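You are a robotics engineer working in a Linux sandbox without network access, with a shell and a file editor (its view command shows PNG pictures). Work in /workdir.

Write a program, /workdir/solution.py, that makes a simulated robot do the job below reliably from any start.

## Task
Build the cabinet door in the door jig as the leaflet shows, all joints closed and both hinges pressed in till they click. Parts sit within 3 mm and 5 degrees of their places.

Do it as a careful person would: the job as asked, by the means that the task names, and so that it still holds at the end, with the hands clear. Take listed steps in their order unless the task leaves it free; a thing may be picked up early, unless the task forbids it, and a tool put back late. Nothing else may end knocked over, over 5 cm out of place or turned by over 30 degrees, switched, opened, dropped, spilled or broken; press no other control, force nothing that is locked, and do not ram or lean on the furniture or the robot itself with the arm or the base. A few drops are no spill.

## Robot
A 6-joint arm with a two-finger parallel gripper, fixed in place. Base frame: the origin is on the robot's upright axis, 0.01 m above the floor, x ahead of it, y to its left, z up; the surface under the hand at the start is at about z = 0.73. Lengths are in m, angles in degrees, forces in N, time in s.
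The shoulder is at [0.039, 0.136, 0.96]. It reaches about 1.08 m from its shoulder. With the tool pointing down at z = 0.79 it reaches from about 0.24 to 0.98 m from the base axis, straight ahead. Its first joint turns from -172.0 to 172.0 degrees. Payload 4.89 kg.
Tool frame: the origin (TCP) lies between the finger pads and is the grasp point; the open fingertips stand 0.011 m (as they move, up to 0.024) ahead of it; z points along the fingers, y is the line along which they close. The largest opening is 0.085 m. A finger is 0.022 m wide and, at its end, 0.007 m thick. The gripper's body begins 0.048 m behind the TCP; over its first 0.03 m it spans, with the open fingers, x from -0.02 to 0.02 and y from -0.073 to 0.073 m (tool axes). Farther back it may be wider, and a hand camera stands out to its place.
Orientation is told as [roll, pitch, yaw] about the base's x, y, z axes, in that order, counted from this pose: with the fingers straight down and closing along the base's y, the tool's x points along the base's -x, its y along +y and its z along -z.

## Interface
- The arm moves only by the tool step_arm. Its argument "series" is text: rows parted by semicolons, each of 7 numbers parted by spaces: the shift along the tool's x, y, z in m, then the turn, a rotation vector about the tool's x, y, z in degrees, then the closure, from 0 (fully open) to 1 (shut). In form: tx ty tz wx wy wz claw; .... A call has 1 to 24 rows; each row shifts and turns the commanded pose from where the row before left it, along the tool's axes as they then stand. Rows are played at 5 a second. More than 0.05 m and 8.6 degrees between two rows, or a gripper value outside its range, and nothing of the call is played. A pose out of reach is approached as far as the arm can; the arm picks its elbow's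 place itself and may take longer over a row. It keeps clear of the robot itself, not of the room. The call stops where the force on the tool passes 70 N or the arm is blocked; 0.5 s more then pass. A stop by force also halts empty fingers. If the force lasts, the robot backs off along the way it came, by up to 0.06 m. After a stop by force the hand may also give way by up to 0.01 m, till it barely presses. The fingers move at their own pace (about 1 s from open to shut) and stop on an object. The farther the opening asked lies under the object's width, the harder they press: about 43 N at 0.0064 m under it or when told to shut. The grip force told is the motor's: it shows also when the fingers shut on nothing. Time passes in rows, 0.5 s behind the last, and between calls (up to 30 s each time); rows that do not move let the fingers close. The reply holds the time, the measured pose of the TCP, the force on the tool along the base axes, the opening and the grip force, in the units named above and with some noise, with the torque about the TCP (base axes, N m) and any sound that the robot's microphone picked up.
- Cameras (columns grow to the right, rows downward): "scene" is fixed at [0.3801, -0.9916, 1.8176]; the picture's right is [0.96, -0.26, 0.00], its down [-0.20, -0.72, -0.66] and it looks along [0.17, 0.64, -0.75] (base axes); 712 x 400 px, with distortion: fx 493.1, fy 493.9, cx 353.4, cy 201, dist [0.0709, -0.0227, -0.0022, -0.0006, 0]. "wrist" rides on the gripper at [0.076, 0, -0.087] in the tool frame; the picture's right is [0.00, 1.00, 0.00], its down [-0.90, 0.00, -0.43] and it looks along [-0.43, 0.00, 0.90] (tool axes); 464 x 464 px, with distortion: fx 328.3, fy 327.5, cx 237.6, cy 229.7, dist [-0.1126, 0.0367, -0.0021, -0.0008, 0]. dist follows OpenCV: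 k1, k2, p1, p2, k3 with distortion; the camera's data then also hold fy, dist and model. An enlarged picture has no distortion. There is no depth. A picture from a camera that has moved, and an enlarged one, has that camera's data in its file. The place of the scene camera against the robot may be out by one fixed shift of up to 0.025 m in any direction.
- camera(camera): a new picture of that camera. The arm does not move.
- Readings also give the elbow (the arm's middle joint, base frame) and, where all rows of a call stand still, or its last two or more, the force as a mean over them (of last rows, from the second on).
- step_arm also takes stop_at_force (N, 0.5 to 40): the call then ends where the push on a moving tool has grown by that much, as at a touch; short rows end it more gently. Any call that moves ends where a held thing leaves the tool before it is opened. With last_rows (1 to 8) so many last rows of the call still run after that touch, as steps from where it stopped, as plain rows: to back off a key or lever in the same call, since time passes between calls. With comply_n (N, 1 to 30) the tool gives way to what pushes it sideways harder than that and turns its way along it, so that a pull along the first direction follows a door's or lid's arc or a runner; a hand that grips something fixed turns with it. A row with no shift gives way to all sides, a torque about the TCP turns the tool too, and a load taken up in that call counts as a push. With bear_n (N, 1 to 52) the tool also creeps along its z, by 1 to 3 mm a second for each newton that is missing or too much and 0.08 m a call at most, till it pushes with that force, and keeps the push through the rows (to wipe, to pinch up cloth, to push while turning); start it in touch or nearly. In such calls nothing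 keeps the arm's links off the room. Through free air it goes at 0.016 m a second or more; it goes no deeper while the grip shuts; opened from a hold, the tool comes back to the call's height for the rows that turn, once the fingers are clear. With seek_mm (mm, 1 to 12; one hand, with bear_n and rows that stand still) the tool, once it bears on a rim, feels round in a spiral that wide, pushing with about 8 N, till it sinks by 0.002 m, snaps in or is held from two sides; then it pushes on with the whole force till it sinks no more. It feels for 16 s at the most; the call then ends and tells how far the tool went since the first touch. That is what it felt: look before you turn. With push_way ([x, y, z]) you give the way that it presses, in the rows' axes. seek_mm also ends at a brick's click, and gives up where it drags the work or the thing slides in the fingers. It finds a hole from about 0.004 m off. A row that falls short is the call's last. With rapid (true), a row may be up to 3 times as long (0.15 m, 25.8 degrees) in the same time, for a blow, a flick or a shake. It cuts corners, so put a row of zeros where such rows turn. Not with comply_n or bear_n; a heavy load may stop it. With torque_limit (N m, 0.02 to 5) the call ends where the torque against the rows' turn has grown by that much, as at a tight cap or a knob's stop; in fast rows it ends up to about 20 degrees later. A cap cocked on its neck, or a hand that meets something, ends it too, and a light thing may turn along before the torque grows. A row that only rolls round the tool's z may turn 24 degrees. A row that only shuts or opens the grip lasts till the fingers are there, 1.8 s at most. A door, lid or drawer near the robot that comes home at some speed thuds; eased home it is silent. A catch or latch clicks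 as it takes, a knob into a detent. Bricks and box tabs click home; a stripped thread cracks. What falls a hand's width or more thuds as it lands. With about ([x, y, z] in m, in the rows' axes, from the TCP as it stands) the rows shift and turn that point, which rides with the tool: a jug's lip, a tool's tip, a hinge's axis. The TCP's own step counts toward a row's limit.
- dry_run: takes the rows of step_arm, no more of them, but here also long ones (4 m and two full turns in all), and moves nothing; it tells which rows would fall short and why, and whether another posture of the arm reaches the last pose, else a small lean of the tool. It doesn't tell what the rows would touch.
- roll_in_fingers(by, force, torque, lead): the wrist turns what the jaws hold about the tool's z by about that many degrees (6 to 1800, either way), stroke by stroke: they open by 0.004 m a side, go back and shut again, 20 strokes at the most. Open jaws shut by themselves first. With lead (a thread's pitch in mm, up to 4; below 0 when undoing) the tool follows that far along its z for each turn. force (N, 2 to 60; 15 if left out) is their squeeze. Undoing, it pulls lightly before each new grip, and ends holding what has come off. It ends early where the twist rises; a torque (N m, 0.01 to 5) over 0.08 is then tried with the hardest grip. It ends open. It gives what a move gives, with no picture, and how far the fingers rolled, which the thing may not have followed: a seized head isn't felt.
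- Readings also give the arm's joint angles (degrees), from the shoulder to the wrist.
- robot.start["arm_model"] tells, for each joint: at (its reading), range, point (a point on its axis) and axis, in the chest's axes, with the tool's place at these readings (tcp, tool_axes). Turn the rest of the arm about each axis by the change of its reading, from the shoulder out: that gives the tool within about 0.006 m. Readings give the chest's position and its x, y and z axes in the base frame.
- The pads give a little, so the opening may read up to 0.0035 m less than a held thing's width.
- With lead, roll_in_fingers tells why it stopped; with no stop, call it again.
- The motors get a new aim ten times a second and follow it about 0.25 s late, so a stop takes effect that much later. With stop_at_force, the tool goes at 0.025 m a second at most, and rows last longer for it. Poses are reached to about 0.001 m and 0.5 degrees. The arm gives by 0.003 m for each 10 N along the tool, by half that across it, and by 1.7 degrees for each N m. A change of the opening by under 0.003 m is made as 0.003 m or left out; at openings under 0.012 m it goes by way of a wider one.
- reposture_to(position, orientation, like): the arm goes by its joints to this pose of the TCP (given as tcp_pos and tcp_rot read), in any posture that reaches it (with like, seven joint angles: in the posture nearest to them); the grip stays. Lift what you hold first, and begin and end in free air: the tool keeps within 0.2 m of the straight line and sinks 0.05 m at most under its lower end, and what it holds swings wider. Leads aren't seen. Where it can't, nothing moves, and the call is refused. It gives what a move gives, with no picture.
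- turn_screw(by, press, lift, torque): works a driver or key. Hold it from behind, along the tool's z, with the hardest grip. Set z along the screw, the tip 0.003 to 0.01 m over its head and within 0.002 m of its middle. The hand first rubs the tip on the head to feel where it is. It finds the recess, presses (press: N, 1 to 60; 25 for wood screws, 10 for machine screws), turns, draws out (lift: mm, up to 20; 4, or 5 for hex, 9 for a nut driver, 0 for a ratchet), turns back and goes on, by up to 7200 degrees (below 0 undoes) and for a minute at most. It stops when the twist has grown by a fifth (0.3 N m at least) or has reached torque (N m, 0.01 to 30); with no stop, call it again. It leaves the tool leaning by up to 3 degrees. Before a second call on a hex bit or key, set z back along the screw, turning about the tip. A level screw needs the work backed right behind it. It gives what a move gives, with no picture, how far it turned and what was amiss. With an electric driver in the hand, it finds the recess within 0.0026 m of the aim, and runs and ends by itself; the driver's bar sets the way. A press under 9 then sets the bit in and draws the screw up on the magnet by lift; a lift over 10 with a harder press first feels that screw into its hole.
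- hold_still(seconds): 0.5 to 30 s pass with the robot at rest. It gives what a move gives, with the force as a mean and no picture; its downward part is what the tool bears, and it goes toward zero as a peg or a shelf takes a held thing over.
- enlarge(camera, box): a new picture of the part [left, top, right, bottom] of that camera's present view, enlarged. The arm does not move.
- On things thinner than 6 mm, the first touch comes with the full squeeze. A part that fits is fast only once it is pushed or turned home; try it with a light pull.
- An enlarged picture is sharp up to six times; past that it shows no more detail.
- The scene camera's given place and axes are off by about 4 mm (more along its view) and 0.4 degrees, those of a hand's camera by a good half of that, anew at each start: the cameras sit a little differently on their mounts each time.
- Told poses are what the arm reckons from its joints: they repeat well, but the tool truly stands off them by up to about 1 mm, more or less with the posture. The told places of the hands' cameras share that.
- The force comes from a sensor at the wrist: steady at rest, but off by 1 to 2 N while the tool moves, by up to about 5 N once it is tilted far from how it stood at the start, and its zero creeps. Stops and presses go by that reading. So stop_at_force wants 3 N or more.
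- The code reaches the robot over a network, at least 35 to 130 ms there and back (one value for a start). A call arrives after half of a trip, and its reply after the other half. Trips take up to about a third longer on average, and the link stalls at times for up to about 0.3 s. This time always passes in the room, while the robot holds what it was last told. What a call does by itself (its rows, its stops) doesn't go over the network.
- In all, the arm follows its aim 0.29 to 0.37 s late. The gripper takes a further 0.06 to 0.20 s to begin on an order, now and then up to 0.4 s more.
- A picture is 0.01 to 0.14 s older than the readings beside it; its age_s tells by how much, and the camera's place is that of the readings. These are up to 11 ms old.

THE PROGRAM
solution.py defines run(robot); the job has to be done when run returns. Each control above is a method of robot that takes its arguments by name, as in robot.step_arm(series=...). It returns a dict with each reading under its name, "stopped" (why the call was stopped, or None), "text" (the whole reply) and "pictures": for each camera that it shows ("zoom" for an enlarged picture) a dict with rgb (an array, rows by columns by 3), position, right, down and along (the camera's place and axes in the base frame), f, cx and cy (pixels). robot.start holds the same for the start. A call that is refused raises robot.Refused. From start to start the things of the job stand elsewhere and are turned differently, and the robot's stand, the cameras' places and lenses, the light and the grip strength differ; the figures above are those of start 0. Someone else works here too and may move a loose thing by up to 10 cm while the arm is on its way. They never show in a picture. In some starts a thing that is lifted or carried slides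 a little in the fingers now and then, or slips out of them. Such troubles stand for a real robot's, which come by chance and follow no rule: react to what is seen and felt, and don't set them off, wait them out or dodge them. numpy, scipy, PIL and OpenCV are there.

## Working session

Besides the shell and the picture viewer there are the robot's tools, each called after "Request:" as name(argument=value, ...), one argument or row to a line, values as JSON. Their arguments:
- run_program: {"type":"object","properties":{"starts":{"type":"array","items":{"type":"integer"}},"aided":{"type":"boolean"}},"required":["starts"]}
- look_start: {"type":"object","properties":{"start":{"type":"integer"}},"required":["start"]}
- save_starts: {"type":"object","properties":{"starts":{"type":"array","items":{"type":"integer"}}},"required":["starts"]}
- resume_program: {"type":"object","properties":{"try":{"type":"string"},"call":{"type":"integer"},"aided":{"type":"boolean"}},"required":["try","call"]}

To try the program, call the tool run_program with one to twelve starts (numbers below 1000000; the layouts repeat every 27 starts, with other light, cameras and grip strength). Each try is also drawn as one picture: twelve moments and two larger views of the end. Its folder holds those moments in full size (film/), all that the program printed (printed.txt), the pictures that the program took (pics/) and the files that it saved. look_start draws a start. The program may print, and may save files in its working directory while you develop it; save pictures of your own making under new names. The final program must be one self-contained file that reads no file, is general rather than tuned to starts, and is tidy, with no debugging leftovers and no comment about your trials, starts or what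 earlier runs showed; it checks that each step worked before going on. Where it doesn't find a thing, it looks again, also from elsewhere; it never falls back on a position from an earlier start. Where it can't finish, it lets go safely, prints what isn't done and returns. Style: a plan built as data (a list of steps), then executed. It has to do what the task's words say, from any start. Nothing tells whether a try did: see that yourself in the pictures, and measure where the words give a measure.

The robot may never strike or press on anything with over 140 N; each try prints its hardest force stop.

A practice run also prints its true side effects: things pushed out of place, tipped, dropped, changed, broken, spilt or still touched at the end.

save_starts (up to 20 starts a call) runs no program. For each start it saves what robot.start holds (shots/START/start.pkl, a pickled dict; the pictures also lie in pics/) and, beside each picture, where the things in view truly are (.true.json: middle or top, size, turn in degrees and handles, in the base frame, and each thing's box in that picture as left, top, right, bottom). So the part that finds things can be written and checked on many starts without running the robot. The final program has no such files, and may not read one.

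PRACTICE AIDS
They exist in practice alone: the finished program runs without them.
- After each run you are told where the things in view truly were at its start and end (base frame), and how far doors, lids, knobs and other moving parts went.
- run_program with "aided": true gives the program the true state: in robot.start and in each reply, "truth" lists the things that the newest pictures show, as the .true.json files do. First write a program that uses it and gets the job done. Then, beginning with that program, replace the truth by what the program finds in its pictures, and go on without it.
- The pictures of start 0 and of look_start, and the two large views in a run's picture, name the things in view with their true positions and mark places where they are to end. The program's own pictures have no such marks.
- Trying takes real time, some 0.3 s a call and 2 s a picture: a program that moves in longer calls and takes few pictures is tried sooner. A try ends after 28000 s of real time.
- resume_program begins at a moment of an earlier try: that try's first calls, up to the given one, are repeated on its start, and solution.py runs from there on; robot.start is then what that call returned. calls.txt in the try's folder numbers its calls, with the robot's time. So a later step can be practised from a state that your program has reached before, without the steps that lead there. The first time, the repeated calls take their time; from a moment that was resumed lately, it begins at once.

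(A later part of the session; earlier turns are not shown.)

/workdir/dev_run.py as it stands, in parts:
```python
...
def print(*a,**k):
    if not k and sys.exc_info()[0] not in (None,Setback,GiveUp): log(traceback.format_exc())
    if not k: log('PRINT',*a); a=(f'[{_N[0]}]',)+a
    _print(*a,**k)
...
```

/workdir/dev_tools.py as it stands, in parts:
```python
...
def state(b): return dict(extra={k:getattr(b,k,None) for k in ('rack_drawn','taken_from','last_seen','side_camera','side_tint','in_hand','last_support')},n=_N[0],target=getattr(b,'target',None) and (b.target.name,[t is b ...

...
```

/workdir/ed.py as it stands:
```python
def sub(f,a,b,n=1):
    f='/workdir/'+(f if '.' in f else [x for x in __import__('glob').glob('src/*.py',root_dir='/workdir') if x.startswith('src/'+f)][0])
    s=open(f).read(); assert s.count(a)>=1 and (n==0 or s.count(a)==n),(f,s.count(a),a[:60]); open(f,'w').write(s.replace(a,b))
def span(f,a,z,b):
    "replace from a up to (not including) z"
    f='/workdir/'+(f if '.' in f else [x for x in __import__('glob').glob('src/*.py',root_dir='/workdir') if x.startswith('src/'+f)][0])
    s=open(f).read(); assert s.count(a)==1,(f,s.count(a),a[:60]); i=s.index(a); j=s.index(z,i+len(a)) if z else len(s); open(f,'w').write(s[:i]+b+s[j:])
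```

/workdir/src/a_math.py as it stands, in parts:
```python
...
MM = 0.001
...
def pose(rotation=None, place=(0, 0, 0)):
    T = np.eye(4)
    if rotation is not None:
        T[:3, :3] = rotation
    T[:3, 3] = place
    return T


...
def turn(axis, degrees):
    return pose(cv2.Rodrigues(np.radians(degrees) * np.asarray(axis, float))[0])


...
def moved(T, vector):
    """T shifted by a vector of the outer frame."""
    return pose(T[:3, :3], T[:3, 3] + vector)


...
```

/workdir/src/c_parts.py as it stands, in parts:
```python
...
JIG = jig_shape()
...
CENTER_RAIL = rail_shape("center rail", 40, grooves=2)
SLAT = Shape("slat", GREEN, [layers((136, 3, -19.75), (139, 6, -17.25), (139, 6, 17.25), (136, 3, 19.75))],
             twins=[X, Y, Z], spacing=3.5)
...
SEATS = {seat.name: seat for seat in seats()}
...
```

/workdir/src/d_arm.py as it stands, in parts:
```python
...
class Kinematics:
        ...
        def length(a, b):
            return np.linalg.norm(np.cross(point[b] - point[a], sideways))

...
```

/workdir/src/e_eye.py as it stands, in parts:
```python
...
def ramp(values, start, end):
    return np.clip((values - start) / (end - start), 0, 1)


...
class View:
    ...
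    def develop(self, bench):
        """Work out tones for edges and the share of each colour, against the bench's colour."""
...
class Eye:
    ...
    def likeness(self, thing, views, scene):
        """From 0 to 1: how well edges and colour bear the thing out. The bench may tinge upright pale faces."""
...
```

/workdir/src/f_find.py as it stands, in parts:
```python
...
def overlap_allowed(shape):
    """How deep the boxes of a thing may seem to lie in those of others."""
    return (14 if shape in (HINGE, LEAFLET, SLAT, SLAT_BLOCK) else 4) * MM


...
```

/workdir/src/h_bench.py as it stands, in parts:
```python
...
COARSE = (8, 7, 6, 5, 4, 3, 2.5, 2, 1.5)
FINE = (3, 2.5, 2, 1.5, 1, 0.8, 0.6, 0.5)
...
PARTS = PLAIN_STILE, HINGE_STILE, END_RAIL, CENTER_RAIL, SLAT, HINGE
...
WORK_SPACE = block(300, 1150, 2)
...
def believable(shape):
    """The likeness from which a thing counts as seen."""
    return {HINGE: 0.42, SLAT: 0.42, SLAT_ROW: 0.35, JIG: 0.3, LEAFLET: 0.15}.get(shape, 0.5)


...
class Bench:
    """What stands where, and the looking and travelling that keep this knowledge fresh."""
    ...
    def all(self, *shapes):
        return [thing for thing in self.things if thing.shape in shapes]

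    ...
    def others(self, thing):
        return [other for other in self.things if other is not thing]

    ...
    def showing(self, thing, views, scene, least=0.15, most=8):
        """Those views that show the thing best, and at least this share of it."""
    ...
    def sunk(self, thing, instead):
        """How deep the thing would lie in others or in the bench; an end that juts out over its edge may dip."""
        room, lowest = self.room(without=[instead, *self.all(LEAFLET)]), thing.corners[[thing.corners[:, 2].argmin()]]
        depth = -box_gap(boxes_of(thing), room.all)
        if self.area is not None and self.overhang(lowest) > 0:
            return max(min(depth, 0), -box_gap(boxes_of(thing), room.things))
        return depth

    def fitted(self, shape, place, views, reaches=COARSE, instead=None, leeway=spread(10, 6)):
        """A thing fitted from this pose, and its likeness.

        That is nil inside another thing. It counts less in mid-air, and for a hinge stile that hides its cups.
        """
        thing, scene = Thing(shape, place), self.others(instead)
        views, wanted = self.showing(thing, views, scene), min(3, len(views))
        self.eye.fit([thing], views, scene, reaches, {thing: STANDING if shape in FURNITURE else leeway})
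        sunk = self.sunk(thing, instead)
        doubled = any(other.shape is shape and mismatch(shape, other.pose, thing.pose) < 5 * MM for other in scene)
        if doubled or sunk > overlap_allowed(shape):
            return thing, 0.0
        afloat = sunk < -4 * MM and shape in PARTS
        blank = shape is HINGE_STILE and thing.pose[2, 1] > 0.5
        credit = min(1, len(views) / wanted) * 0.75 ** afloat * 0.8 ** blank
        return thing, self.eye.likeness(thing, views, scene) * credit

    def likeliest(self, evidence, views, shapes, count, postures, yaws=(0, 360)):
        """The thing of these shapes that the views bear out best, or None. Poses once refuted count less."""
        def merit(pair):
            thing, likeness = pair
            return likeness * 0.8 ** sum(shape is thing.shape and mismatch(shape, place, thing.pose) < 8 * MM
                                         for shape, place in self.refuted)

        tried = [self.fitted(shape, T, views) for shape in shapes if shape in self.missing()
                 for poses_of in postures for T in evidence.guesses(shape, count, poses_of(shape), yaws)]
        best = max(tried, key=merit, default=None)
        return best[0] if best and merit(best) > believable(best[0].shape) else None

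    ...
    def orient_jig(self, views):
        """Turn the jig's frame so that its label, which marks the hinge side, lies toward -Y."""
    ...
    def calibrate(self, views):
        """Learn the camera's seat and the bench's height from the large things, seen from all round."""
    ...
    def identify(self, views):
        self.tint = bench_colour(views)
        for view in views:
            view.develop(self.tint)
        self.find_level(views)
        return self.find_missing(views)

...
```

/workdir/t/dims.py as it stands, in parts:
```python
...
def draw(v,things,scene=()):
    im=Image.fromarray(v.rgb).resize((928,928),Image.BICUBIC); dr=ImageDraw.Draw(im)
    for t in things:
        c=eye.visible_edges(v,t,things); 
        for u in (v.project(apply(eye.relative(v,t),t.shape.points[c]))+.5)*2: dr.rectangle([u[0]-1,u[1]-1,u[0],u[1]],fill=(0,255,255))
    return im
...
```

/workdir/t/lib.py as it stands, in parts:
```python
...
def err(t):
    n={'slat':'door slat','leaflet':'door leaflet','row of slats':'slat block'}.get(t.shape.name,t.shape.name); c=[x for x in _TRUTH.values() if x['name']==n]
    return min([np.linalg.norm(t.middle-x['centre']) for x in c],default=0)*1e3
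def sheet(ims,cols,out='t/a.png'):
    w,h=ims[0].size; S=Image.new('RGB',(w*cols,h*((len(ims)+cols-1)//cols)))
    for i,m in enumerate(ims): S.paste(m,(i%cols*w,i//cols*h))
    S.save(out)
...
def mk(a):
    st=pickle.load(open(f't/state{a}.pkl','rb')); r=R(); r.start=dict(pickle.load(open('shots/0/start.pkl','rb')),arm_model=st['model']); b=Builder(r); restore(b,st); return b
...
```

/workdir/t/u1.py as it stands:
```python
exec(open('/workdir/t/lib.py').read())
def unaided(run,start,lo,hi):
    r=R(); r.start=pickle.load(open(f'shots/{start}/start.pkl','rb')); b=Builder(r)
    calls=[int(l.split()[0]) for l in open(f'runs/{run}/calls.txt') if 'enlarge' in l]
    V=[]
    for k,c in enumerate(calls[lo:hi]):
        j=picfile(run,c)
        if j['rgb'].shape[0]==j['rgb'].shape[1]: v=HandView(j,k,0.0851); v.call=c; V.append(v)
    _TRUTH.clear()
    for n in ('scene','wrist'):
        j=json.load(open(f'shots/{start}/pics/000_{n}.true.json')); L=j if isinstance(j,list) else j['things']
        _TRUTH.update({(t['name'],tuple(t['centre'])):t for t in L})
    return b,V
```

```bash
cd /workdir && cat src/j_hands.py
```

```text
# ---------------------------------------------------------------- taking and putting

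Hold = namedtuple("Hold", "grip twin rock opening start goal cost")
Drag = namedtuple("Drag", "tool gap vector")
SMALL_PARTS = END_RAIL, CENTER_RAIL, SLAT, HINGE
DOOR = Shape("room for the door", PALE, [block(400, 40, (0, 265))], spacing=30)
ROUND_THE_DOOR = Shape("room to work on the door", PALE, [block(440, (-70, 400), (-12, 250))], spacing=60)
GRID_STEPS = (1, 0), (-1, 0), (0, 1), (0, -1), (1, 1), (1, -1), (-1, 1), (-1, -1)
SLIDES = ([(size * np.sin(way), size * np.cos(way), 0) for size in (5, 10) for way in np.arange(8) * np.pi / 4]
          + [(0, down, side * angle) for down in (0, 5) for side in (1, -1) for angle in (4, 9, 16)])


class Worker(Bench):
    """Takes loose parts up, keeps an eye on them in the hand and puts them down."""

    def __init__(self, robot):
        super().__init__(robot)
        self.taken_from = self.in_hand = self.last_support = self.doubted = None
        self.rack_drawn, self.laid_aside, self.missed = 0.0, [], []

    # ---- choosing a hold

    def way_in(self, room, place, grip, wider=0.0):
        """(cost, opening, pose to start from) for taking a part at this place, or None."""
        tool = place @ grip.tool
        if tool[2, 2] > -0.3 or room.clearance(tool, grip.width) < 1.2 * MM:
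            return None
        for cost, spare in enumerate((18, 12, 8, 5)):
            opening = grip.width + spare * MM + wider
            for back in (-tool[:3, 2], -place[:3, :3] @ grip.inward, Z):
                path = [moved(tool, back * distance) for distance in (0, 0.015, 0.035, 0.06)]
                if room.passes(path, opening + 2 * MM, None, 1.2 * MM):
                    misses = sum(all(np.less(apart(tool, missed), (0.015, 20))) for missed in self.missed)
                    return cost + self.strain(tool) + 2 * misses, opening, path[-1]
        return None

    def strain(self, tool):
        """Grows from 0 as the arm nears the limits of its joints."""
        kinematics = self.arm.kinematics
        q = kinematics.angles(tool)
        return 2 * ramp(np.minimum(q - kinematics.low, kinematics.high - q), 10, 0).sum()

    def best_hold(self, thing, goal_for=lambda grip: (0, None), place=None, limit=np.inf, extra=()):
        """The best way to take the thing, or None. goal_for(grip) gives (cost, the thing's goal) or None."""
        room, place = self.room([thing], extra), thing.pose if place is None else place
        best, rocks = None, [(np.eye(4), 0)] + [(rock, 1) for rock in ROCKING.get(thing.shape, ())]
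        for grip in grips_for(thing.shape):
            if grip.cost >= limit:
                break
            ending = goal_for(grip)
            for twin, (rock, rocked) in itertools.product(thing.shape.twins, rocks) if ending else ():
                cost, gripped = grip.cost + ending[0] + 2 * rocked, place @ twin @ rock
                if cost >= limit or rocked and (grip.width > 0.03 or gripped[2, 2] < max(0.9, place[2, 2])):
                    continue
                entry = self.way_in(room, gripped, grip, 0.024 * rocked)
                if entry and cost + entry[0] < limit:
                    limit = cost + entry[0]
                    best = Hold(grip, twin, rock, *entry[1:], ending[1], limit)
        return best

    def free_places(self, thing):
        """Poses in which the thing would lie well clear of all else on the bench: the two handiest for each turn."""
        rack, = self.all(SLAT_BLOCK)
        reserved = [Thing(SLAT_BLOCK, rack.pose @ shift(y=y)) for y in (-0.15, 0.15)]
        reserved.append(Thing(ROUND_THE_DOOR, self.jig.pose))
        others, places = self.room([thing], reserved).things, []
        postures = [T for T in resting_poses(thing.shape)[:3] if thing.shape is HINGE or abs(T[2, 1]) > 0.9]
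        for posture, yaw in itertools.product(postures, heading(self.jig.pose[:3, 0]) + np.arange(0, 360, 30)):
            turned, spots = turn(Z, yaw) @ shift(*-apply(posture, thing.shape.middle)[:2]) @ posture, []
            for x, y in itertools.product(np.arange(0.45, 0.9, 0.035), np.arange(-0.6, 0.6, 0.035)):
                place = moved(turned, (x, y, self.level))
                on_bench = self.overhang(apply(place, thing.shape.corners)) < 0
                if on_bench and (gap := box_gap(boxes_of(thing, place), others)) > 0.015:
                    cost = np.linalg.norm(place[:3, 3] - thing.middle) - 12 * gap + 2 * abs(np.hypot(x, y) - 0.68)
                    spots.append((cost, place))
            places += [place for _, place in sorted(spots, key=lambda pair: pair[0])[:8:7]]
        return places

    def onto(self, thing, places):
        """The goal_for of best_hold for putting the thing down at the first that will do of these (cost, place)."""
        room = self.room(without=[thing])

        def goal_for(grip):
            for cost, place in places:
                for tipped, release in enumerate(tippings(thing.shape, place)):
                    if entry := self.way_in(room, release, grip):
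                        return cost + entry[0] + 2 * bool(tipped), place
            return None

        return remembered(goal_for)

    def covering(self, shape, place, but=None):
        """The loose small parts that are in the way of lifting a shape from this place, the highest first."""
        def blocks(other):
            gaps = [box_gap(boxes((shape.solids, moved(place, up * MM * Z))), boxes_of(other))
                    for up in (0, 6, 14, 25, 45)]
            return min(gaps) < min(gaps[0], 0) - 2 * MM

        blocking = [other for other in self.loose(*SMALL_PARTS) if other is not but and blocks(other)]
        return sorted(blocking, key=lambda other: -other.middle[2])

    # ---- taking

    def refresh(self, thing):
        """Look at a loose part from close by."""
        shape, up = thing.shape, thing.pose[2, :3]
        two_ways = {END_RAIL: True, PLAIN_STILE: up[2] < 0.8, HINGE_STILE: up[1] > -0.8}.get(shape)
        sides = [side * (thing.pose @ GROOVES[shape])[:3, 0] for side in (1, -1) if two_ways]
        if two_ways and abs(sides[0][2]) > 0.8:
            sides = [side * thing.pose[:3, 1] for side in (1, -1)]
        views = self.look_at(thing, 2, max(0.2, 1.6 * shape.radius), sides)
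        axes = [Y] * bool(two_ways and not thing.groove_seen) + [X, Z] * (shape is HINGE_STILE)
        places = [thing.pose] + [thing.pose @ turn(axis, 180) for axis in axes]
        tried = [self.fitted(shape, place, views, reaches, instead=thing)
                 for place in places for reaches in (FINE, COARSE + FINE[4:])]
        found, likeness = max(tried, key=lambda pair: pair[1])
        if likeness < believable(shape):
            self.refuted.append((shape, thing.pose))
            self.false_leads += 1
            self.lose(thing, "is not where it was")
        thing.pose, self.false_leads = found.pose, 0
        if two_ways and (shape is not HINGE_STILE or thing.pose[2, 1] > 0.5):
            if shape is not END_RAIL:
                views = self.look_at(thing, 2, 0.17, sides, enlarged=False)
            self.note_groove(thing, self.eye.groove_true(thing, views, self.things))

    @staticmethod
    def note_groove(board, evidence):
        """Add up what speaks for the side of a board's groove, and change sides if more speaks against it."""
        if board.groove_seen + evidence < 0:
            board.pose = board.pose @ turn(Y, 180)
        board.groove_seen = abs(board.groove_seen + evidence)

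    def touch_down(self, way, free, force):
        """Edge along a way till the fingertips press with this force, against the reading in free air."""
        arm = self.arm
        for _ in range(4):
            arm.go(moved(arm.aim, 1.2 * MM * way), rest=2)
            if (free - arm.force) @ way > force:
                return

    def grasp(self, thing, hold):
        arm, grip, shape = self.arm, hold.grip, thing.shape
        thing.pose = thing.pose @ hold.twin
        arm.opening = hold.opening
        self.missed.append(thing.pose @ hold.rock @ grip.tool)
        self.travel(hold.start)
        found, likeness = self.fitted(shape, thing.pose, self.snap(), FINE, instead=thing, leeway=spread(0.7, 0.5))
        if likeness > 0.7 * believable(shape) and mismatch(shape, found.pose, thing.pose) < 4 * MM:
            thing.pose = found.pose
        elif thing is not self.doubted:
            self.doubted = thing
            raise Setback(f"the {shape.name} is not seen under the fingers")
        self.doubted = None
        tool = thing.pose @ hold.rock @ grip.tool
        arm.go(between(arm.aim, tool, 0.4))
        if not arm.go(tool, 4 * MM, rest=1, stop_at_force=10) and apart(arm.at, tool)[0] > 2 * MM:
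            arm.go(hold.start)
            raise Setback(f"the fingers met something beside the {shape.name}")
        if shape is SLAT and grip.width > 0.02:
            arm.wait()
            self.touch_down(tool[:3, 2], arm.force, 1.5)
        arm.set_opening(0)
        if not -4 * MM < arm.gap - grip.width < 2 * MM:
            arm.set_opening(max(hold.opening, arm.gap + 4 * MM))
            arm.go(hold.start)
            raise Setback(f"the fingers missed the {shape.name}")
        self.missed.pop()
        self.grip, self.taken_from = grip, thing.pose
        thing.pose, thing.held = inv(arm.at) @ thing.pose @ hold.rock, True
        thing.pose = self.in_hand = moved(thing.pose, -Y * (thing.pose @ grip.tool)[1, 3])
        self.last_support = 1.0

    def take(self, thing, hold):
        """Grasp the thing and lift it till it is clear, or as clear as it gets."""
        self.grasp(thing, hold)
        arm, room, load = self.arm, self.room(), boxes_of(thing)
        path, clearances = [moved(arm.aim, height * MM * Z) for height in (0, 3)], [-np.inf, -1]
        for height in (8, 16, 30, 45, 55, *range(70, 220, 15)):
            path.append(moved(arm.aim, height * MM * Z))
            if (clearance := room.clearance(path[-1], arm.gap, load)) < -0.02:
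                break
            clearances.append(min(clearance, 3 * MM) + 1e-6 * height)
            if height >= 55 and clearance > 3 * MM:
                break
        arm.play(path[:np.argmax(clearances) + 1])
        self.check_hold()

    # ---- holding

    def bands(self):
        """The held part's edge points in sight, parted into bands of the picture that are worth enlarging."""
        thing, camera = self.held, CAMERA @ self.eye.mount
        points = thing.shape.points[~thing.shape.hides(apply(inv(thing.pose), camera[:3, 3]), thing.shape.points)]
        local = apply(inv(camera) @ thing.pose, points)
        flat = local[:, :2] / np.maximum(local[:, 2:], 0.01)
        seen = np.abs(flat).max(1) < 0.68
        points, rows = points[seen], flat[seen, 1]
        count = np.ceil(np.ptp(rows) / 0.5)
        band = np.minimum((rows - rows.min()) * count // np.ptp(rows), count - 1)
        return [apply(thing.place(self.arm.at), points[band == i]) for i in np.unique(band)]

    def sight_held(self, views):
        """Measure how the part sits in the fingers; it may have slid or turned between the pads."""
        thing, closing = self.held, np.abs(self.grip.tool[:3, 1])
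        scene = self.others(thing)
        pads = shift(z=15 * MM)

        def tried(x, z, angle):
            start = shift(x * MM, 0, z * MM) @ pads @ turn(Y, angle) @ inv(pads) @ self.in_hand
            trial = Thing(thing.shape, start, held=True)
            self.eye.fit([trial], views, scene, FINE, {trial: spread(2 - 1.4 * closing, 0.3 + 1.2 * closing)})
            support = self.eye.joint_support(trial, views, scene)
            return support - 0.005 * np.linalg.norm((x, z, angle)), support, start, trial.pose

        tries = [tried(0, 0, 0)]
        if tries[0][1] < self.last_support - 0.06:
            tries += [tried(*slide) for slide in SLIDES]
        _, self.last_support, self.in_hand, thing.pose = max(tries, key=lambda result: result[0])

    def held_corners(self):
        return apply(self.arm.at, self.held.corners)

    # ---- putting down

    def let_go(self, spare=10 * MM, upward=False):
        """Open the fingers and draw them back, or up."""
        thing, arm = self.held, self.arm
        thing.pose, thing.held = arm.at @ thing.pose, False
        arm.set_opening(min(OPEN, max(self.grip.width, arm.gap) + spare))
        way = Z if upward else -arm.aim[:3, 2]
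        arm.play([moved(arm.aim, way * length * MM) for length in (4, 10, 18, 30, 50)], rest=2)

    def put_down(self, place):
        thing, arm, room = self.held, self.arm, self.room()
        release = next((T for T in tippings(thing.shape, place) if self.way_in(room, T, self.grip)), place)
        self.travel(moved(release, 0.04 * Z) @ inv(thing.pose))
        self.sight_held(self.snap() + [self.side_view(self.held_corners())])
        arm.go(moved(release, 0.016 * Z) @ inv(thing.pose), 0.015, rest=2)
        arm.feed(-Z, [(10, 3), (10, 1.5)], 5)
        self.check_hold()
        blocked = not room.passes([arm.aim @ shift(z=-back) for back in (0.025, 0.05)], arm.gap + 10 * MM, None, 0)
        self.let_go(upward=blocked and abs(arm.aim[2, 1]) < 0.3)
        if release is not place:
            thing.pose = place

    # ---- dragging

    def touches(self, thing):
        """(tool pose, opening) with the fingertips on top of the thing, the steadiest first."""
        own, size = boxes_of(thing), np.ptp(thing.shape.corners, axis=0)
        along = thing.pose[:3, size.argmax()]
        shares, pitches = (0, 0.2, -0.2, 0.35, -0.35), (0, 10, -10, 22, -22, 35, -35)
        for share, gap, pitch, yaw in itertools.product(shares, (0.045, 0), pitches, (90, -90, 0, 180)):
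            if gap and (thing.shape is HINGE or yaw % 180 == 0 or abs(share) > 0.3):
                continue
            tool = moved(tool_down(heading(along) + yaw, pitch), thing.middle + share * size.max() * along + 0.06 * Z)
            tool = tool @ shift(z=-finger_reach(gap))
            for _ in range(6):
                tool = moved(tool, -Z * (left := box_gap(carried(hand_boxes(round(gap / MM)), tool), own)))
            if left < 0.5 * MM:
                yield tool, gap

    def best_drag(self, thing, goal_for):
        """The first straight leg of the shortest way to drag a thing to where it is most easily taken, or None."""
        room, touches = self.room([thing]), list(self.touches(thing))
        grid = 0.013 * turn(Z, heading(thing.pose[:3, np.ptp(thing.shape.corners, axis=0).argmax()]))[:3, :2]
        least = min(box_gap(boxes_of(thing), room.things), 0) - 1.5 * MM
        farthest = max(0, self.overhang(thing.middle[None])) + 0.01

        def fits(vector, gap=least):
            clear = box_gap(boxes_of(thing, moved(thing.pose, vector)), room.things) > gap
            return clear and self.overhang(thing.middle[None] + vector) < farthest

        def touch_at(vectors):
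            vectors = [*vectors, vectors[0] + 0.04 * Z, vectors[-1] + 0.04 * Z]
            return next(((tool, gap) for tool, gap in touches
                         if room.passes((moved(tool, v) for v in vectors), gap, None, 2 * MM)), None)

        def ways():
            known, queue = {(0, 0): []}, [(0, 0)]
            for cell, step in ((cell, step) for cell in queue for step in GRID_STEPS):
                if (new := (cell[0] + step[0], cell[1] + step[1])) not in known:
                    known[new] = known[cell] + [grid @ new]
                    if fits(grid @ new) and touch_at([grid @ new]):
                        queue.append(new)
                        yield known[new]

        best, limit = [], np.inf
        for way in itertools.islice(ways(), 700):
            hold = self.best_hold(thing, goal_for, moved(thing.pose, way[-1]), limit)
            if (cost := (hold.cost if hold else 15) + 3 * (not fits(way[-1], 0.015))) < limit:
                best, limit = way, cost - 0.5
            if limit < 3:
                break
        legs = [np.linspace(np.zeros(3), end, 2 * len(best)) for end in best[::-1]]
        return next((Drag(*touch, leg[-1]) for leg in legs if all(map(fits, leg)) and (touch := touch_at(leg))), None)

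    def drag(self, thing, drag):
        """Press the fingertips lightly on the thing and draw it along."""
        arm = self.arm
        arm.opening = drag.gap
        self.travel(moved(drag.tool, 0.04 * Z))
        free = arm.force
        if not arm.feed(-Z, [(32, 4), (18, 1.5)], 6) and apart(arm.at, drag.tool)[0] < 8 * MM:
            self.touch_down(-Z, free, 6)
            before = arm.at[:3, 3]
            arm.feed(unit(drag.vector), [(np.linalg.norm(drag.vector) / MM, 5)], 25)
            thing.pose = moved(thing.pose, (arm.at[:3, 3] - before) * [1, 1, 0])
        arm.go(moved(arm.aim, 0.04 * Z), 0.015)

    def racked(self):
        """The slats that stand in the slat block."""
        rack, = self.all(SLAT_BLOCK)
        return [slat for slat in self.loose(SLAT) if box_gap(boxes_of(slat), boxes_of(rack)) < -9 * MM]

    def strays(self, *shapes):
        """The loose parts, less the slats in their block."""
        racked = self.racked()
        return [part for part in self.loose(*shapes) if part not in racked]

    def slide_rack(self):
        """Draw the slat block near while some of its slats are out of reach, and slide it back afterwards."""
        rack, = self.all(SLAT_BLOCK)
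        slats = self.racked()
        inward = -rack.pose[:3, 1] * np.sign(rack.pose[:3, 1] @ rack.middle)

        def in_reach(drawn, spare):
            def reached(slat):
                tools = [moved(slat.pose, (drawn - self.rack_drawn) * inward) @ grip.tool for grip in grips_for(SLAT)]
                return any(self.arm.kinematics.angles(tool, -spare) is not None for tool in tools if tool[2, 2] < -0.99)
            return all(map(reached, slats))

        needed = next((drawn for drawn in np.arange(0, 0.13, 0.01) if in_reach(drawn, 14 if drawn else 12)), 0.13)
        length = needed - self.rack_drawn
        if not slats or abs(length) < 8 * MM or in_reach(self.rack_drawn, 10) and not in_reach(0, 12):
            return
        handle = max(slats, key=lambda slat: slat.middle @ inward)
        self.refresh(handle)
        hold = self.best_hold(handle)
        if hold is None:
            raise Setback("the slat block cannot be slid along")
        self.grasp(handle, hold)
        before = self.arm.at[:3, 3]
        self.arm.feed(inward * np.sign(length), [(abs(length) / MM, 5)], 25)
        self.arm.go(moved(self.arm.aim, -2 * MM * inward * np.sign(length)))
        gone = (self.arm.at[:3, 3] - before) @ inward
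        self.let_go()
        self.rack_drawn += gone
        for thing in {rack, *slats} - {handle}:
            thing.pose = moved(thing.pose, gone * inward)
        views = self.look_at(rack, 2, 0.33)
        self.eye.fit(slats, views, self.things, COARSE, {slat: spread((5, 3, 0.5), (0.3, 0.3, 2)) for slat in slats})
        if np.median([self.eye.likeness(slat, views, self.things) for slat in slats]) < believable(SLAT):
            self.lose(handle, "did not take its block along")
```

```bash
cd /workdir && cat > /tmp/a.py <<'E'
exec(open('/workdir/t/u1.py').read())
b,V=unaided('045_start20',20,0,200)
print([v.call for v in V])
S=[v for v in V if 75<v.call<112]; C=[v for v in V if 112<v.call<125]
for i,v in enumerate(C): v.stand=1000+i//3
print(b.identify(S)); print([(t.shape.name,round(err(t))) for t in b.things], b.level, fmt(b.all(JIG)[0].pose))
for v in V: v.develop(b.tint)
b.jig,=b.all(JIG); b.jig.seat=SEATS['jig']; b.orient_jig(S+C); b.calibrate(S+C)
corners = np.vstack([thing.corners for thing in b.things] + [b.jig.middle + WORK_SPACE.corners])
b.area = ConvexHull(corners[corners[:, 2] < b.level + 0.03, :2]).equations
print([(t.shape.name,round(err(t))) for t in b.things])
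pickle.dump(state(b),open('t/state20.pkl','wb'))
r,=b.all(CENTER_RAIL); print(fmt(r.pose),b.sunk(r,r))
W=[v for v in V if 131<v.call<137]
for re_ in (FINE,COARSE+FINE[4:]):
    t,l=b.fitted(r.shape,r.pose,W,re_,instead=r); print(fmt(t.pose),l,b.sunk(t,r),b.eye.likeness(t,W,b.others(r)))
for lo,hi in ((137,150),(150,186),(186,222)):
    W=[v for v in V if lo<v.call<=hi]; print([v.call for v in W])
    for t in b.all(SLAT):
        f,l=b.fitted(t.shape,t.pose,W,FINE,instead=t); print('  ',len(b.showing(t,W,b.others(t),least=0.6)),'%.2f'%l,'%.1f'%(b.sunk(f,t)*1e3),'%.1f'%err(f))
E
python3 /tmp/a.py
```

```text
[2, 4, 6, 8, 10, 12, 14, 16, 18, 20, 22, 24, 27, 29, 31, 33, 35, 37, 40, 42, 44, 46, 48, 50, 52, 54, 56, 58, 60, 63, 65, 67, 69, 71, 73, 76, 78, 80, 82, 84, 86, 88, 90, 92, 94, 96, 98, 101, 103, 105, 107, 109, 111, 113, 114, 115, 117, 118, 119, 122, 123, 124, 132, 133, 135, 136, 139, 141, 143, 145, 147, 149, 151, 153, 155, 157, 159, 161, 163, 165, 167, 169, 171, 174, 176, 178, 180, 182, 184, 187, 189, 191, 193, 195, 197, 199, 201, 203, 205, 207, 210, 212, 214, 216, 218, 220]
[]
[('slat block', 0), ('slat', 2), ('slat', 2), ('slat', 2), ('slat', 3), ('slat', 2), ('slat', 5), ('slat', 2), ('slat', 1), ('hinge stile', 1), ('plain stile', 1), ('door jig', 0), ('rail block', 2), ('leaflet', 0), ('end rail', 1), ('end rail', 2), ('cup hinge', 2), ('cup hinge', 1), ('center rail', 3)] 0.7351153994055726 [811.2, -39.0, 746.8] [0.03, -0.05, -90.59]
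[('slat block', 0), ('slat', 3), ('slat', 3), ('slat', 4), ('slat', 3), ('slat', 3), ('slat', 3), ('slat', 3), ('slat', 2), ('hinge stile', 1), ('plain stile', 2), ('door jig', 0), ('rail block', 2), ('leaflet', 0), ('end rail', 2), ('end rail', 2), ('cup hinge', 2), ('cup hinge', 1), ('center rail', 2)]
[839.0, -55.9, 765.7] [-88.78, 15.43, 37.7] 0.004685317750296382
[838.6, -55.5, 765.9] [-89.45, 16.59, 38.14] 0.0 0.0051137454766483625 0.44257675812468505
[838.6, -55.3, 766.7] [-90.12, 17.16, 38.59] 0.0 0.004887817076169823 0.43047638630753987
[139, 141, 143, 145, 147, 149]
   2 0.61 13.6 1.6
   2 0.62 13.4 2.9
   2 0.46 10.4 3.7
   3 0.69 10.8 3.5
   2 0.66 11.2 2.5
   2 0.68 9.6 4.3
   2 0.63 10.1 3.6
   3 0.73 11.0 2.9
[151, 153, 155, 157, 159, 161, 163, 165, 167, 169, 171, 174, 176, 178, 180, 182, 184]
   8 0.69 11.4 2.7
   8 0.66 10.4 3.7
   8 0.69 10.6 3.3
   7 0.69 10.9 2.8
   7 0.70 9.9 3.6
   7 0.74 12.2 1.8
   8 0.70 11.8 2.2
   7 0.67 14.0 1.6
[187, 189, 191, 193, 195, 197, 199, 201, 203, 205, 207, 210, 212, 214, 216, 218, 220]
   5 0.71 11.3 2.7
   5 0.64 9.3 4.5
   7 0.67 10.3 3.3
   8 0.70 11.0 2.8
   8 0.72 11.1 2.4
   8 0.71 12.0 2.1
   8 0.74 10.8 2.8
   7 0.70 12.3 1.8
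```

```bash
cd /workdir && cat > /tmp/a.py <<'E'
exec(open('/workdir/t/u1.py').read())
_,V=unaided('045_start20',20,55,80); b=mk(20)
for v in V: v.develop(b.tint)
r,=b.all(CENTER_RAIL)
W=[v for v in V if 131<v.call<137]
for i,v in enumerate(W): v.stand=i//2
t,l=b.fitted(r.shape,r.pose,W,COARSE+FINE[4:],instead=r); print(fmt(t.pose),b.sunk(t,r),b.eye.likeness(t,W,b.others(r)))
ims=[draw(b.eye,v,[t,b.jig],1) for v in W]
for dz in (-4,0,4):
  for roll in (-12,0,12):
    t2,l=b.fitted(r.shape,moved(r.pose@turn(Z,roll),dz*MM*Z),W,COARSE+FINE[4:],instead=r); print(dz,roll,fmt(t2.pose),'%.1f %.2f'%(1e3*b.sunk(t2,r),b.eye.likeness(t2,W,b.others(r))))
print(ims[0].size); sheet(ims,2)
E
python3 /tmp/a.py; grep -n "def likeness" -A32 src/e_eye.py; grep -n "def support" -A22 src/e_eye.py
```

```text
[838.3, -55.5, 767.5] [-90.31, 17.4, 38.81] 0.005148805983244069 0.37832933019127835
-4 -12 [837.8, -55.9, 764.8] [-90.25, 8.58, 30.68] 5.9 0.28
-4 0 [838.5, -55.3, 766.2] [-89.65, 16.75, 38.18] 5.2 0.44
-4 12 [839.0, -54.8, 764.6] [-89.07, 16.7, 38.3] 4.7 0.47
0 -12 [838.3, -55.5, 767.3] [-90.58, 15.83, 36.98] 5.5 0.40
0 0 [838.3, -55.5, 767.5] [-90.31, 17.4, 38.81] 5.1 0.38
0 12 [840.1, -55.5, 768.0] [-89.77, 24.47, 45.42] 2.4 0.84
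4 -12 [837.8, -55.9, 769.4] [-91.13, 17.58, 38.25] 5.0 0.30
4 0 [837.9, -56.0, 769.3] [-91.0, 17.89, 38.69] 5.1 0.32
4 12 [840.1, -55.5, 768.0] [-89.76, 24.47, 45.42] 2.4 0.84
(464, 464)
275:    def likeness(self, thing, views, scene):
276-        """From 0 to 1: how well edges and colour bear the thing out. The bench may tinge upright pale faces."""
277-        shape, shares = thing.shape, [np.zeros(2)]
278-        least = 0.55 * (shape.colour == PALE) * ramp(shape.skin_normals @ thing.pose[2, :3], 0.7, 0.2)
279-        for view in views:
280-            T = self.relative(view, thing)
281-            seen = (unit(inv(T)[:3, 3] - shape.skin) * shape.skin_normals).sum(1) > 0.45
282-            seen[seen] = self.unhidden(view, thing, shape.skin[seen], {thing, *scene})
283-            if seen.any():
284-                colours = sample(view.colours, view.project(apply(T, shape.skin[seen]))[None])
285-                shares.append(np.maximum(colours[0, :, shape.colour], least[seen]))
286-        enough = 0.3 if shape.colour == GREY else 0.6
287-        return self.support(thing, views, scene) * ramp(np.concatenate(shares).mean(), 0.05, enough)
288-
289-
223:    def support(self, thing, views, scene):
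224-        """From 0 to 1: how well the thing's lengthwise edges, and its others, lie on edges in the views."""
225-        hits, shown = np.zeros((2, len(thing.shape.points)))
226-        for view in views:
227-            chosen, _ = self.visible_edges(view, thing, scene)
228-            if len(chosen):
229-                T = self.relative(view, thing)
230-                *_, offsets, window, contrast = self.match(view, thing.shape, T, chosen, 0.9 * MM)
231-                hits[chosen] += ramp(contrast, 0.02, 0.07) * ramp(np.abs(offsets) / window, 1, 0.5)
232-                shown[chosen] += 1
233-        kinds = thing.shape.lengthwise, ~thing.shape.lengthwise
234-        return np.sqrt(np.prod([(hits[kind].sum() + 2) / (shown[kind].sum() + 5) for kind in kinds]))
235-
236-    def joint_support(self, thing, views, scene):
237-        """The support, counting both cameras alike."""
238-        return np.mean([self.support(thing, [view for view in views if isinstance(view, kind)], scene)
239-                        for kind in (HandView, SideView)])
240-
241-    def grooved(self, board, side, views, scene):
242-        """From -1 to 1: whether the views show a groove along this edge of a board. Nil if they hide the edge."""
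243-        across, frame = np.arange(-6, 6.1, 0.5), GROOVES[board.shape]
244-        run = np.linspace(-0.6, 0.6, 61) * board.shape.radius / MM
245-        grid = np.array([[(side * 25, y, z) for y in across] for z in run]) * MM
```

View /workdir/t/a.png

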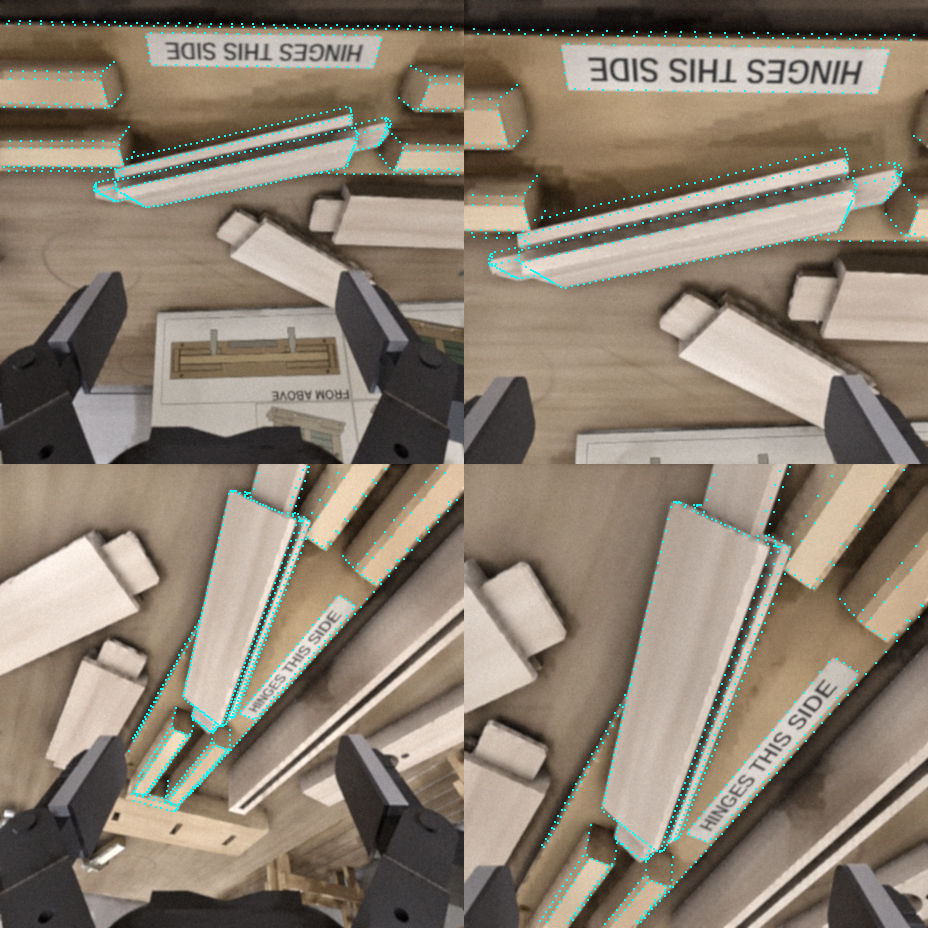

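```bash
cd /workdir && cat > /tmp/e.py <<'E'
from ed import *
sub('h','''        That is nil inside another thing. It counts less in mid-air, and for a hinge stile that hides its cups.
''','''        That fades inside another thing. It counts less in mid-air, and for a hinge stile that hides its cups.
''')
sub('h','''        if doubled or sunk > overlap_allowed(shape):
            return thing, 0.0
''','''        outside = ramp(sunk - overlap_allowed(shape), 5 * MM, 0)
        if doubled or not outside:
            return thing, 0.0
''')
sub('h','''        credit = min(1, len(views) / wanted) * 0.75 ** afloat * 0.8 ** blank
        return thing, self.eye.likeness(thing, views, scene) * credit
''','''        credit = outside * min(1, len(views) / wanted) * 0.75 ** afloat * 0.8 ** blank
        return thing, self.eye.likeness(thing, views, scene) * credit

    def polished(self, thing, likeness, views, instead=None):
        """A part's doubtful fit, or a clearly better one that starts with the part rolled about its length."""
        shape = thing.shape
        if shape not in PARTS or not 0.25 < likeness < 0.72:
            return thing, likeness
        long = np.eye(3)[np.ptp(shape.corners, axis=0).argmax()]
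        rolled = [self.fitted(shape, thing.pose @ turn(long, angle), views, COARSE + FINE[4:], instead)
                  for angle in (12, -12, 24, -24)]
        best = max(rolled, key=lambda pair: pair[1])
        return best if best[1] > likeness + 0.08 else (thing, likeness)
''')
sub('h','''        best = max(tried, key=merit, default=None)
''','''        best = max((self.polished(*pair, views) for pair in sorted(tried, key=merit)[-3:]), key=merit, default=None)
''')
sub('j','''        found, likeness = max(tried, key=lambda pair: pair[1])
        if likeness < believable(shape):
            self.refuted''','''        found, likeness = self.polished(*max(tried, key=lambda pair: pair[1]), views, instead=thing)
        if likeness < believable(shape):
            self.refuted''')
E
PYTHONPATH=. python3 /tmp/e.py; grep -n "def ramp" -A4 src/a_math.py
cat > /tmp/a.py <<'E'
exec(open('/workdir/t/u1.py').read())
f=Bench.polished
def g(s,t,l,*a,**k):
    r=f(s,t,l,*a,**k)
    if r[0] is not t: print('  polished',t.shape.name,fmt(t.pose),'%.2f'%l,'->',fmt(r[0].pose),'%.2f'%r[1],'err %.1f %.1f'%(err(t),err(r[0])))
    return r
Bench.polished=g
for n in map(int,sys.argv[1:]):
    b,V=unaided(f'045_start{n}',n,0,18); t0=time.process_time()
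    print(n,b.identify(V),'%.0fs'%(time.process_time()-t0),[(t.shape.name,round(err(t))) for t in b.things if err(t)>3.5],flush=True)
E
ls shots
```

```text
0
1
10
11
2
20
3
4
47
5
6
7
74
8
9
```

Request:
save_starts(
  starts=[17,18,19,21,22,23,24,25,26],
)

```text
shots/17: start.pkl, pics/000_scene.true.json, pics/000_wrist.true.json
shots/18: start.pkl, pics/000_scene.true.json, pics/000_wrist.true.json
shots/19: start.pkl, pics/000_scene.true.json, pics/000_wrist.true.json
shots/21: start.pkl, pics/000_scene.true.json, pics/000_wrist.true.json
shots/22: start.pkl, pics/000_scene.true.json, pics/000_wrist.true.json
shots/23: start.pkl, pics/000_scene.true.json, pics/000_wrist.true.json
shots/24: start.pkl, pics/000_scene.true.json, pics/000_wrist.true.json
shots/25: start.pkl, pics/000_scene.true.json, pics/000_wrist.true.json
shots/26: start.pkl, pics/000_scene.true.json, pics/000_wrist.true.json
```

```bash
cd /workdir && grep -n "def ramp" -A4 src/*.py; (OMP_NUM_THREADS=1 python3 /tmp/a.py 20 17 18 19 21 > /tmp/o1 2>&1 & OMP_NUM_THREADS=1 python3 /tmp/a.py 22 23 24 25 26 > /tmp/o2 2>&1; wait); cat /tmp/o1 /tmp/o2
```

```text
src/e_eye.py:29:def ramp(values, start, end):
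src/e_eye.py-30-    return np.clip((values - start) / (end - start), 0, 1)
src/e_eye.py-31-
src/e_eye.py-32-
src/e_eye.py-33-def spread(millimetres, degrees):
  polished hinge stile [603.5, -91.0, 744.3] [-72.53, -58.64, 61.81] 0.46 -> [601.3, -90.0, 745.0] [-70.89, -58.42, 63.5] 0.56 err 2.7 1.0
  polished plain stile [738.4, -71.7, 760.9] [0.49, 0.82, 91.57] 0.54 -> [734.6, -71.9, 760.8] [0.0, 0.08, 90.17] 0.88 err 4.6 1.3
  polished plain stile [737.7, -71.6, 760.8] [0.32, -0.38, -91.23] 0.55 -> [737.5, -71.6, 760.9] [-6.25, 6.03, -89.72] 0.66 err 3.9 3.7
  polished center rail [840.2, -55.7, 775.2] [-15.22, 119.9, -120.53] 0.44 -> [839.7, -56.2, 769.7] [48.99, -106.61, 115.83] 0.53 err 8.3 3.0
  polished cup hinge [950.3, 353.2, 754.8] [7.47, -23.87, -102.68] 0.48 -> [951.4, 358.7, 752.2] [10.69, -17.44, -96.16] 0.61 err 3.8 1.1
20 [] 46s [('slat', 5)]
  polished hinge stile [559.5, -123.0, 744.3] [-65.9, -59.37, 69.07] 0.36 -> [560.0, -123.8, 744.7] [-68.97, -62.5, 67.15] 0.55 err 1.1 1.3
  polished hinge stile [561.9, -124.4, 744.8] [-67.34, 75.84, -73.09] 0.55 -> [559.9, -124.2, 744.6] [-68.13, 74.88, -72.23] 0.92 err 3.0 1.1
  polished cup hinge [625.5, 248.2, 752.0] [-1.56, 23.08, 119.63] 0.59 -> [624.4, 251.0, 752.1] [10.8, 17.72, 117.72] 0.69 err 3.1 1.1
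  polished cup hinge [623.0, 254.1, 752.0] [22.77, 10.42, 113.98] 0.60 -> [624.4, 251.1, 752.0] [10.44, 17.67, 117.63] 0.69 err 2.7 1.1
17 [] 42s [('slat', 4)]
  polished hinge stile [666.4, -184.9, 753.1] [-70.2, -69.62, 68.29] 0.69 -> [665.2, -184.9, 753.0] [-69.28, -69.4, 69.23] 0.90 err 2.2 2.1
  polished plain stile [751.8, -187.5, 768.6] [1.16, -1.27, -89.71] 0.55 -> [754.7, -187.6, 768.4] [-0.02, 0.06, -90.98] 0.95 err 4.6 1.9
  polished plain stile [759.5, -187.6, 768.5] [-0.74, -0.75, 90.49] 0.58 -> [759.0, -187.7, 768.8] [-7.62, -7.56, 88.81] 0.87 err 3.8 3.5
18 [] 44s [('slat', 4)]
  polished hinge stile [684.9, -17.3, 755.5] [-54.97, -87.13, 87.71] 0.43 -> [682.7, -18.4, 755.9] [-55.15, -85.35, 87.59] 0.51 err 3.1 0.8
  polished plain stile [964.3, 25.7, 770.8] [-3.07, -3.33, 85.15] 0.57 -> [965.2, 25.6, 771.2] [-0.58, -0.41, 85.52] 0.87 err 0.7 0.5
19 [] 43s [('slat', 4)]
  polished plain stile [638.4, -54.8, 768.2] [-0.48, 0.48, -79.37] 0.56 -> [642.1, -54.2, 768.1] [-0.12, 0.21, -80.75] 0.92 err 3.7 0.3
  polished plain stile [645.5, -53.7, 768.3] [0.33, 0.19, 100.53] 0.57 -> [642.2, -54.2, 768.2] [0.02, -0.17, 99.22] 0.92 err 3.5 0.4
  polished cup hinge [841.3, 75.4, 766.8] [12.19, -10.95, -86.9] 0.53 -> [840.4, 74.8, 761.2] [4.96, -4.79, -88.4] 0.71 err 2.0 1.2
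  polished cup hinge [712.3, 421.6, 763.3] [-119.24, -125.82, -21.59] 0.49 -> [711.6, 418.7, 772.0] [-107.3, -118.61, -46.56] 0.57 err 7.4 12.7
21 [] 48s []
  polished hinge stile [563.7, -55.9, 751.0] [-70.46, 69.96, -68.8] 0.60 -> [561.8, -55.8, 750.7] [-69.2, 70.35, -69.68] 0.91 err 1.7 0.4
22 ['cup hinge'] 52s []
  polished hinge stile [655.8, -60.7, 751.6] [-58.54, -64.31, 78.7] 0.42 -> [655.7, -60.7, 751.8] [-61.82, -67.89, 76.7] 0.54 err 1.3 1.3
  polished plain stile [721.6, -43.8, 767.1] [-1.31, -1.18, 90.36] 0.51 -> [724.6, -43.8, 767.2] [0.27, 0.35, 91.7] 0.95 err 4.4 1.4
  polished plain stile [728.4, -43.7, 767.0] [0.48, -0.39, -89.69] 0.57 -> [727.6, -43.7, 766.8] [-6.5, 6.21, -88.15] 0.66 err 2.4 1.7
23 [] 44s [('slat', 4)]
  polished hinge stile [641.7, -58.5, 752.5] [-71.25, -65.69, 66.26] 0.51 -> [639.1, -58.1, 752.0] [-70.29, -66.08, 67.6] 0.63 err 3.1 1.0
  polished plain stile [734.5, -0.8, 768.7] [-0.58, -0.27, 84.57] 0.57 -> [737.4, -1.0, 768.7] [-0.2, 0.0, 85.85] 0.95 err 3.0 1.7
24 [] 42s [('slat', 5)]
  polished hinge stile [524.5, -9.8, 744.8] [-67.45, -75.21, 72.64] 0.53 -> [520.7, -10.4, 744.9] [-65.54, -75.16, 75.08] 0.85 err 3.7 1.6
  polished plain stile [621.8, 14.9, 761.0] [-0.0, 0.28, 89.86] 0.58 -> [619.2, 15.0, 760.7] [-0.26, -0.07, 88.66] 0.93 err 3.6 2.0
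25 [] 47s [('slat', 5)]
  polished hinge stile [541.7, 0.4, 755.0] [-59.37, 63.8, -77.31] 0.38 -> [542.1, 0.5, 755.0] [-62.21, 67.07, -75.56] 0.53 err 1.2 1.1
  polished hinge stile [547.0, 0.2, 753.9] [-72.48, -63.95, 65.32] 0.43 -> [543.0, 0.4, 755.5] [-71.13, -66.14, 66.18] 0.87 err 5.4 1.1
  polished cup hinge [630.9, 449.1, 763.7] [8.89, -0.87, 5.12] 0.66 -> [631.1, 449.2, 763.2] [17.08, -2.0, 4.79] 0.77 err 3.8 1.5
26 [] 44s []
```

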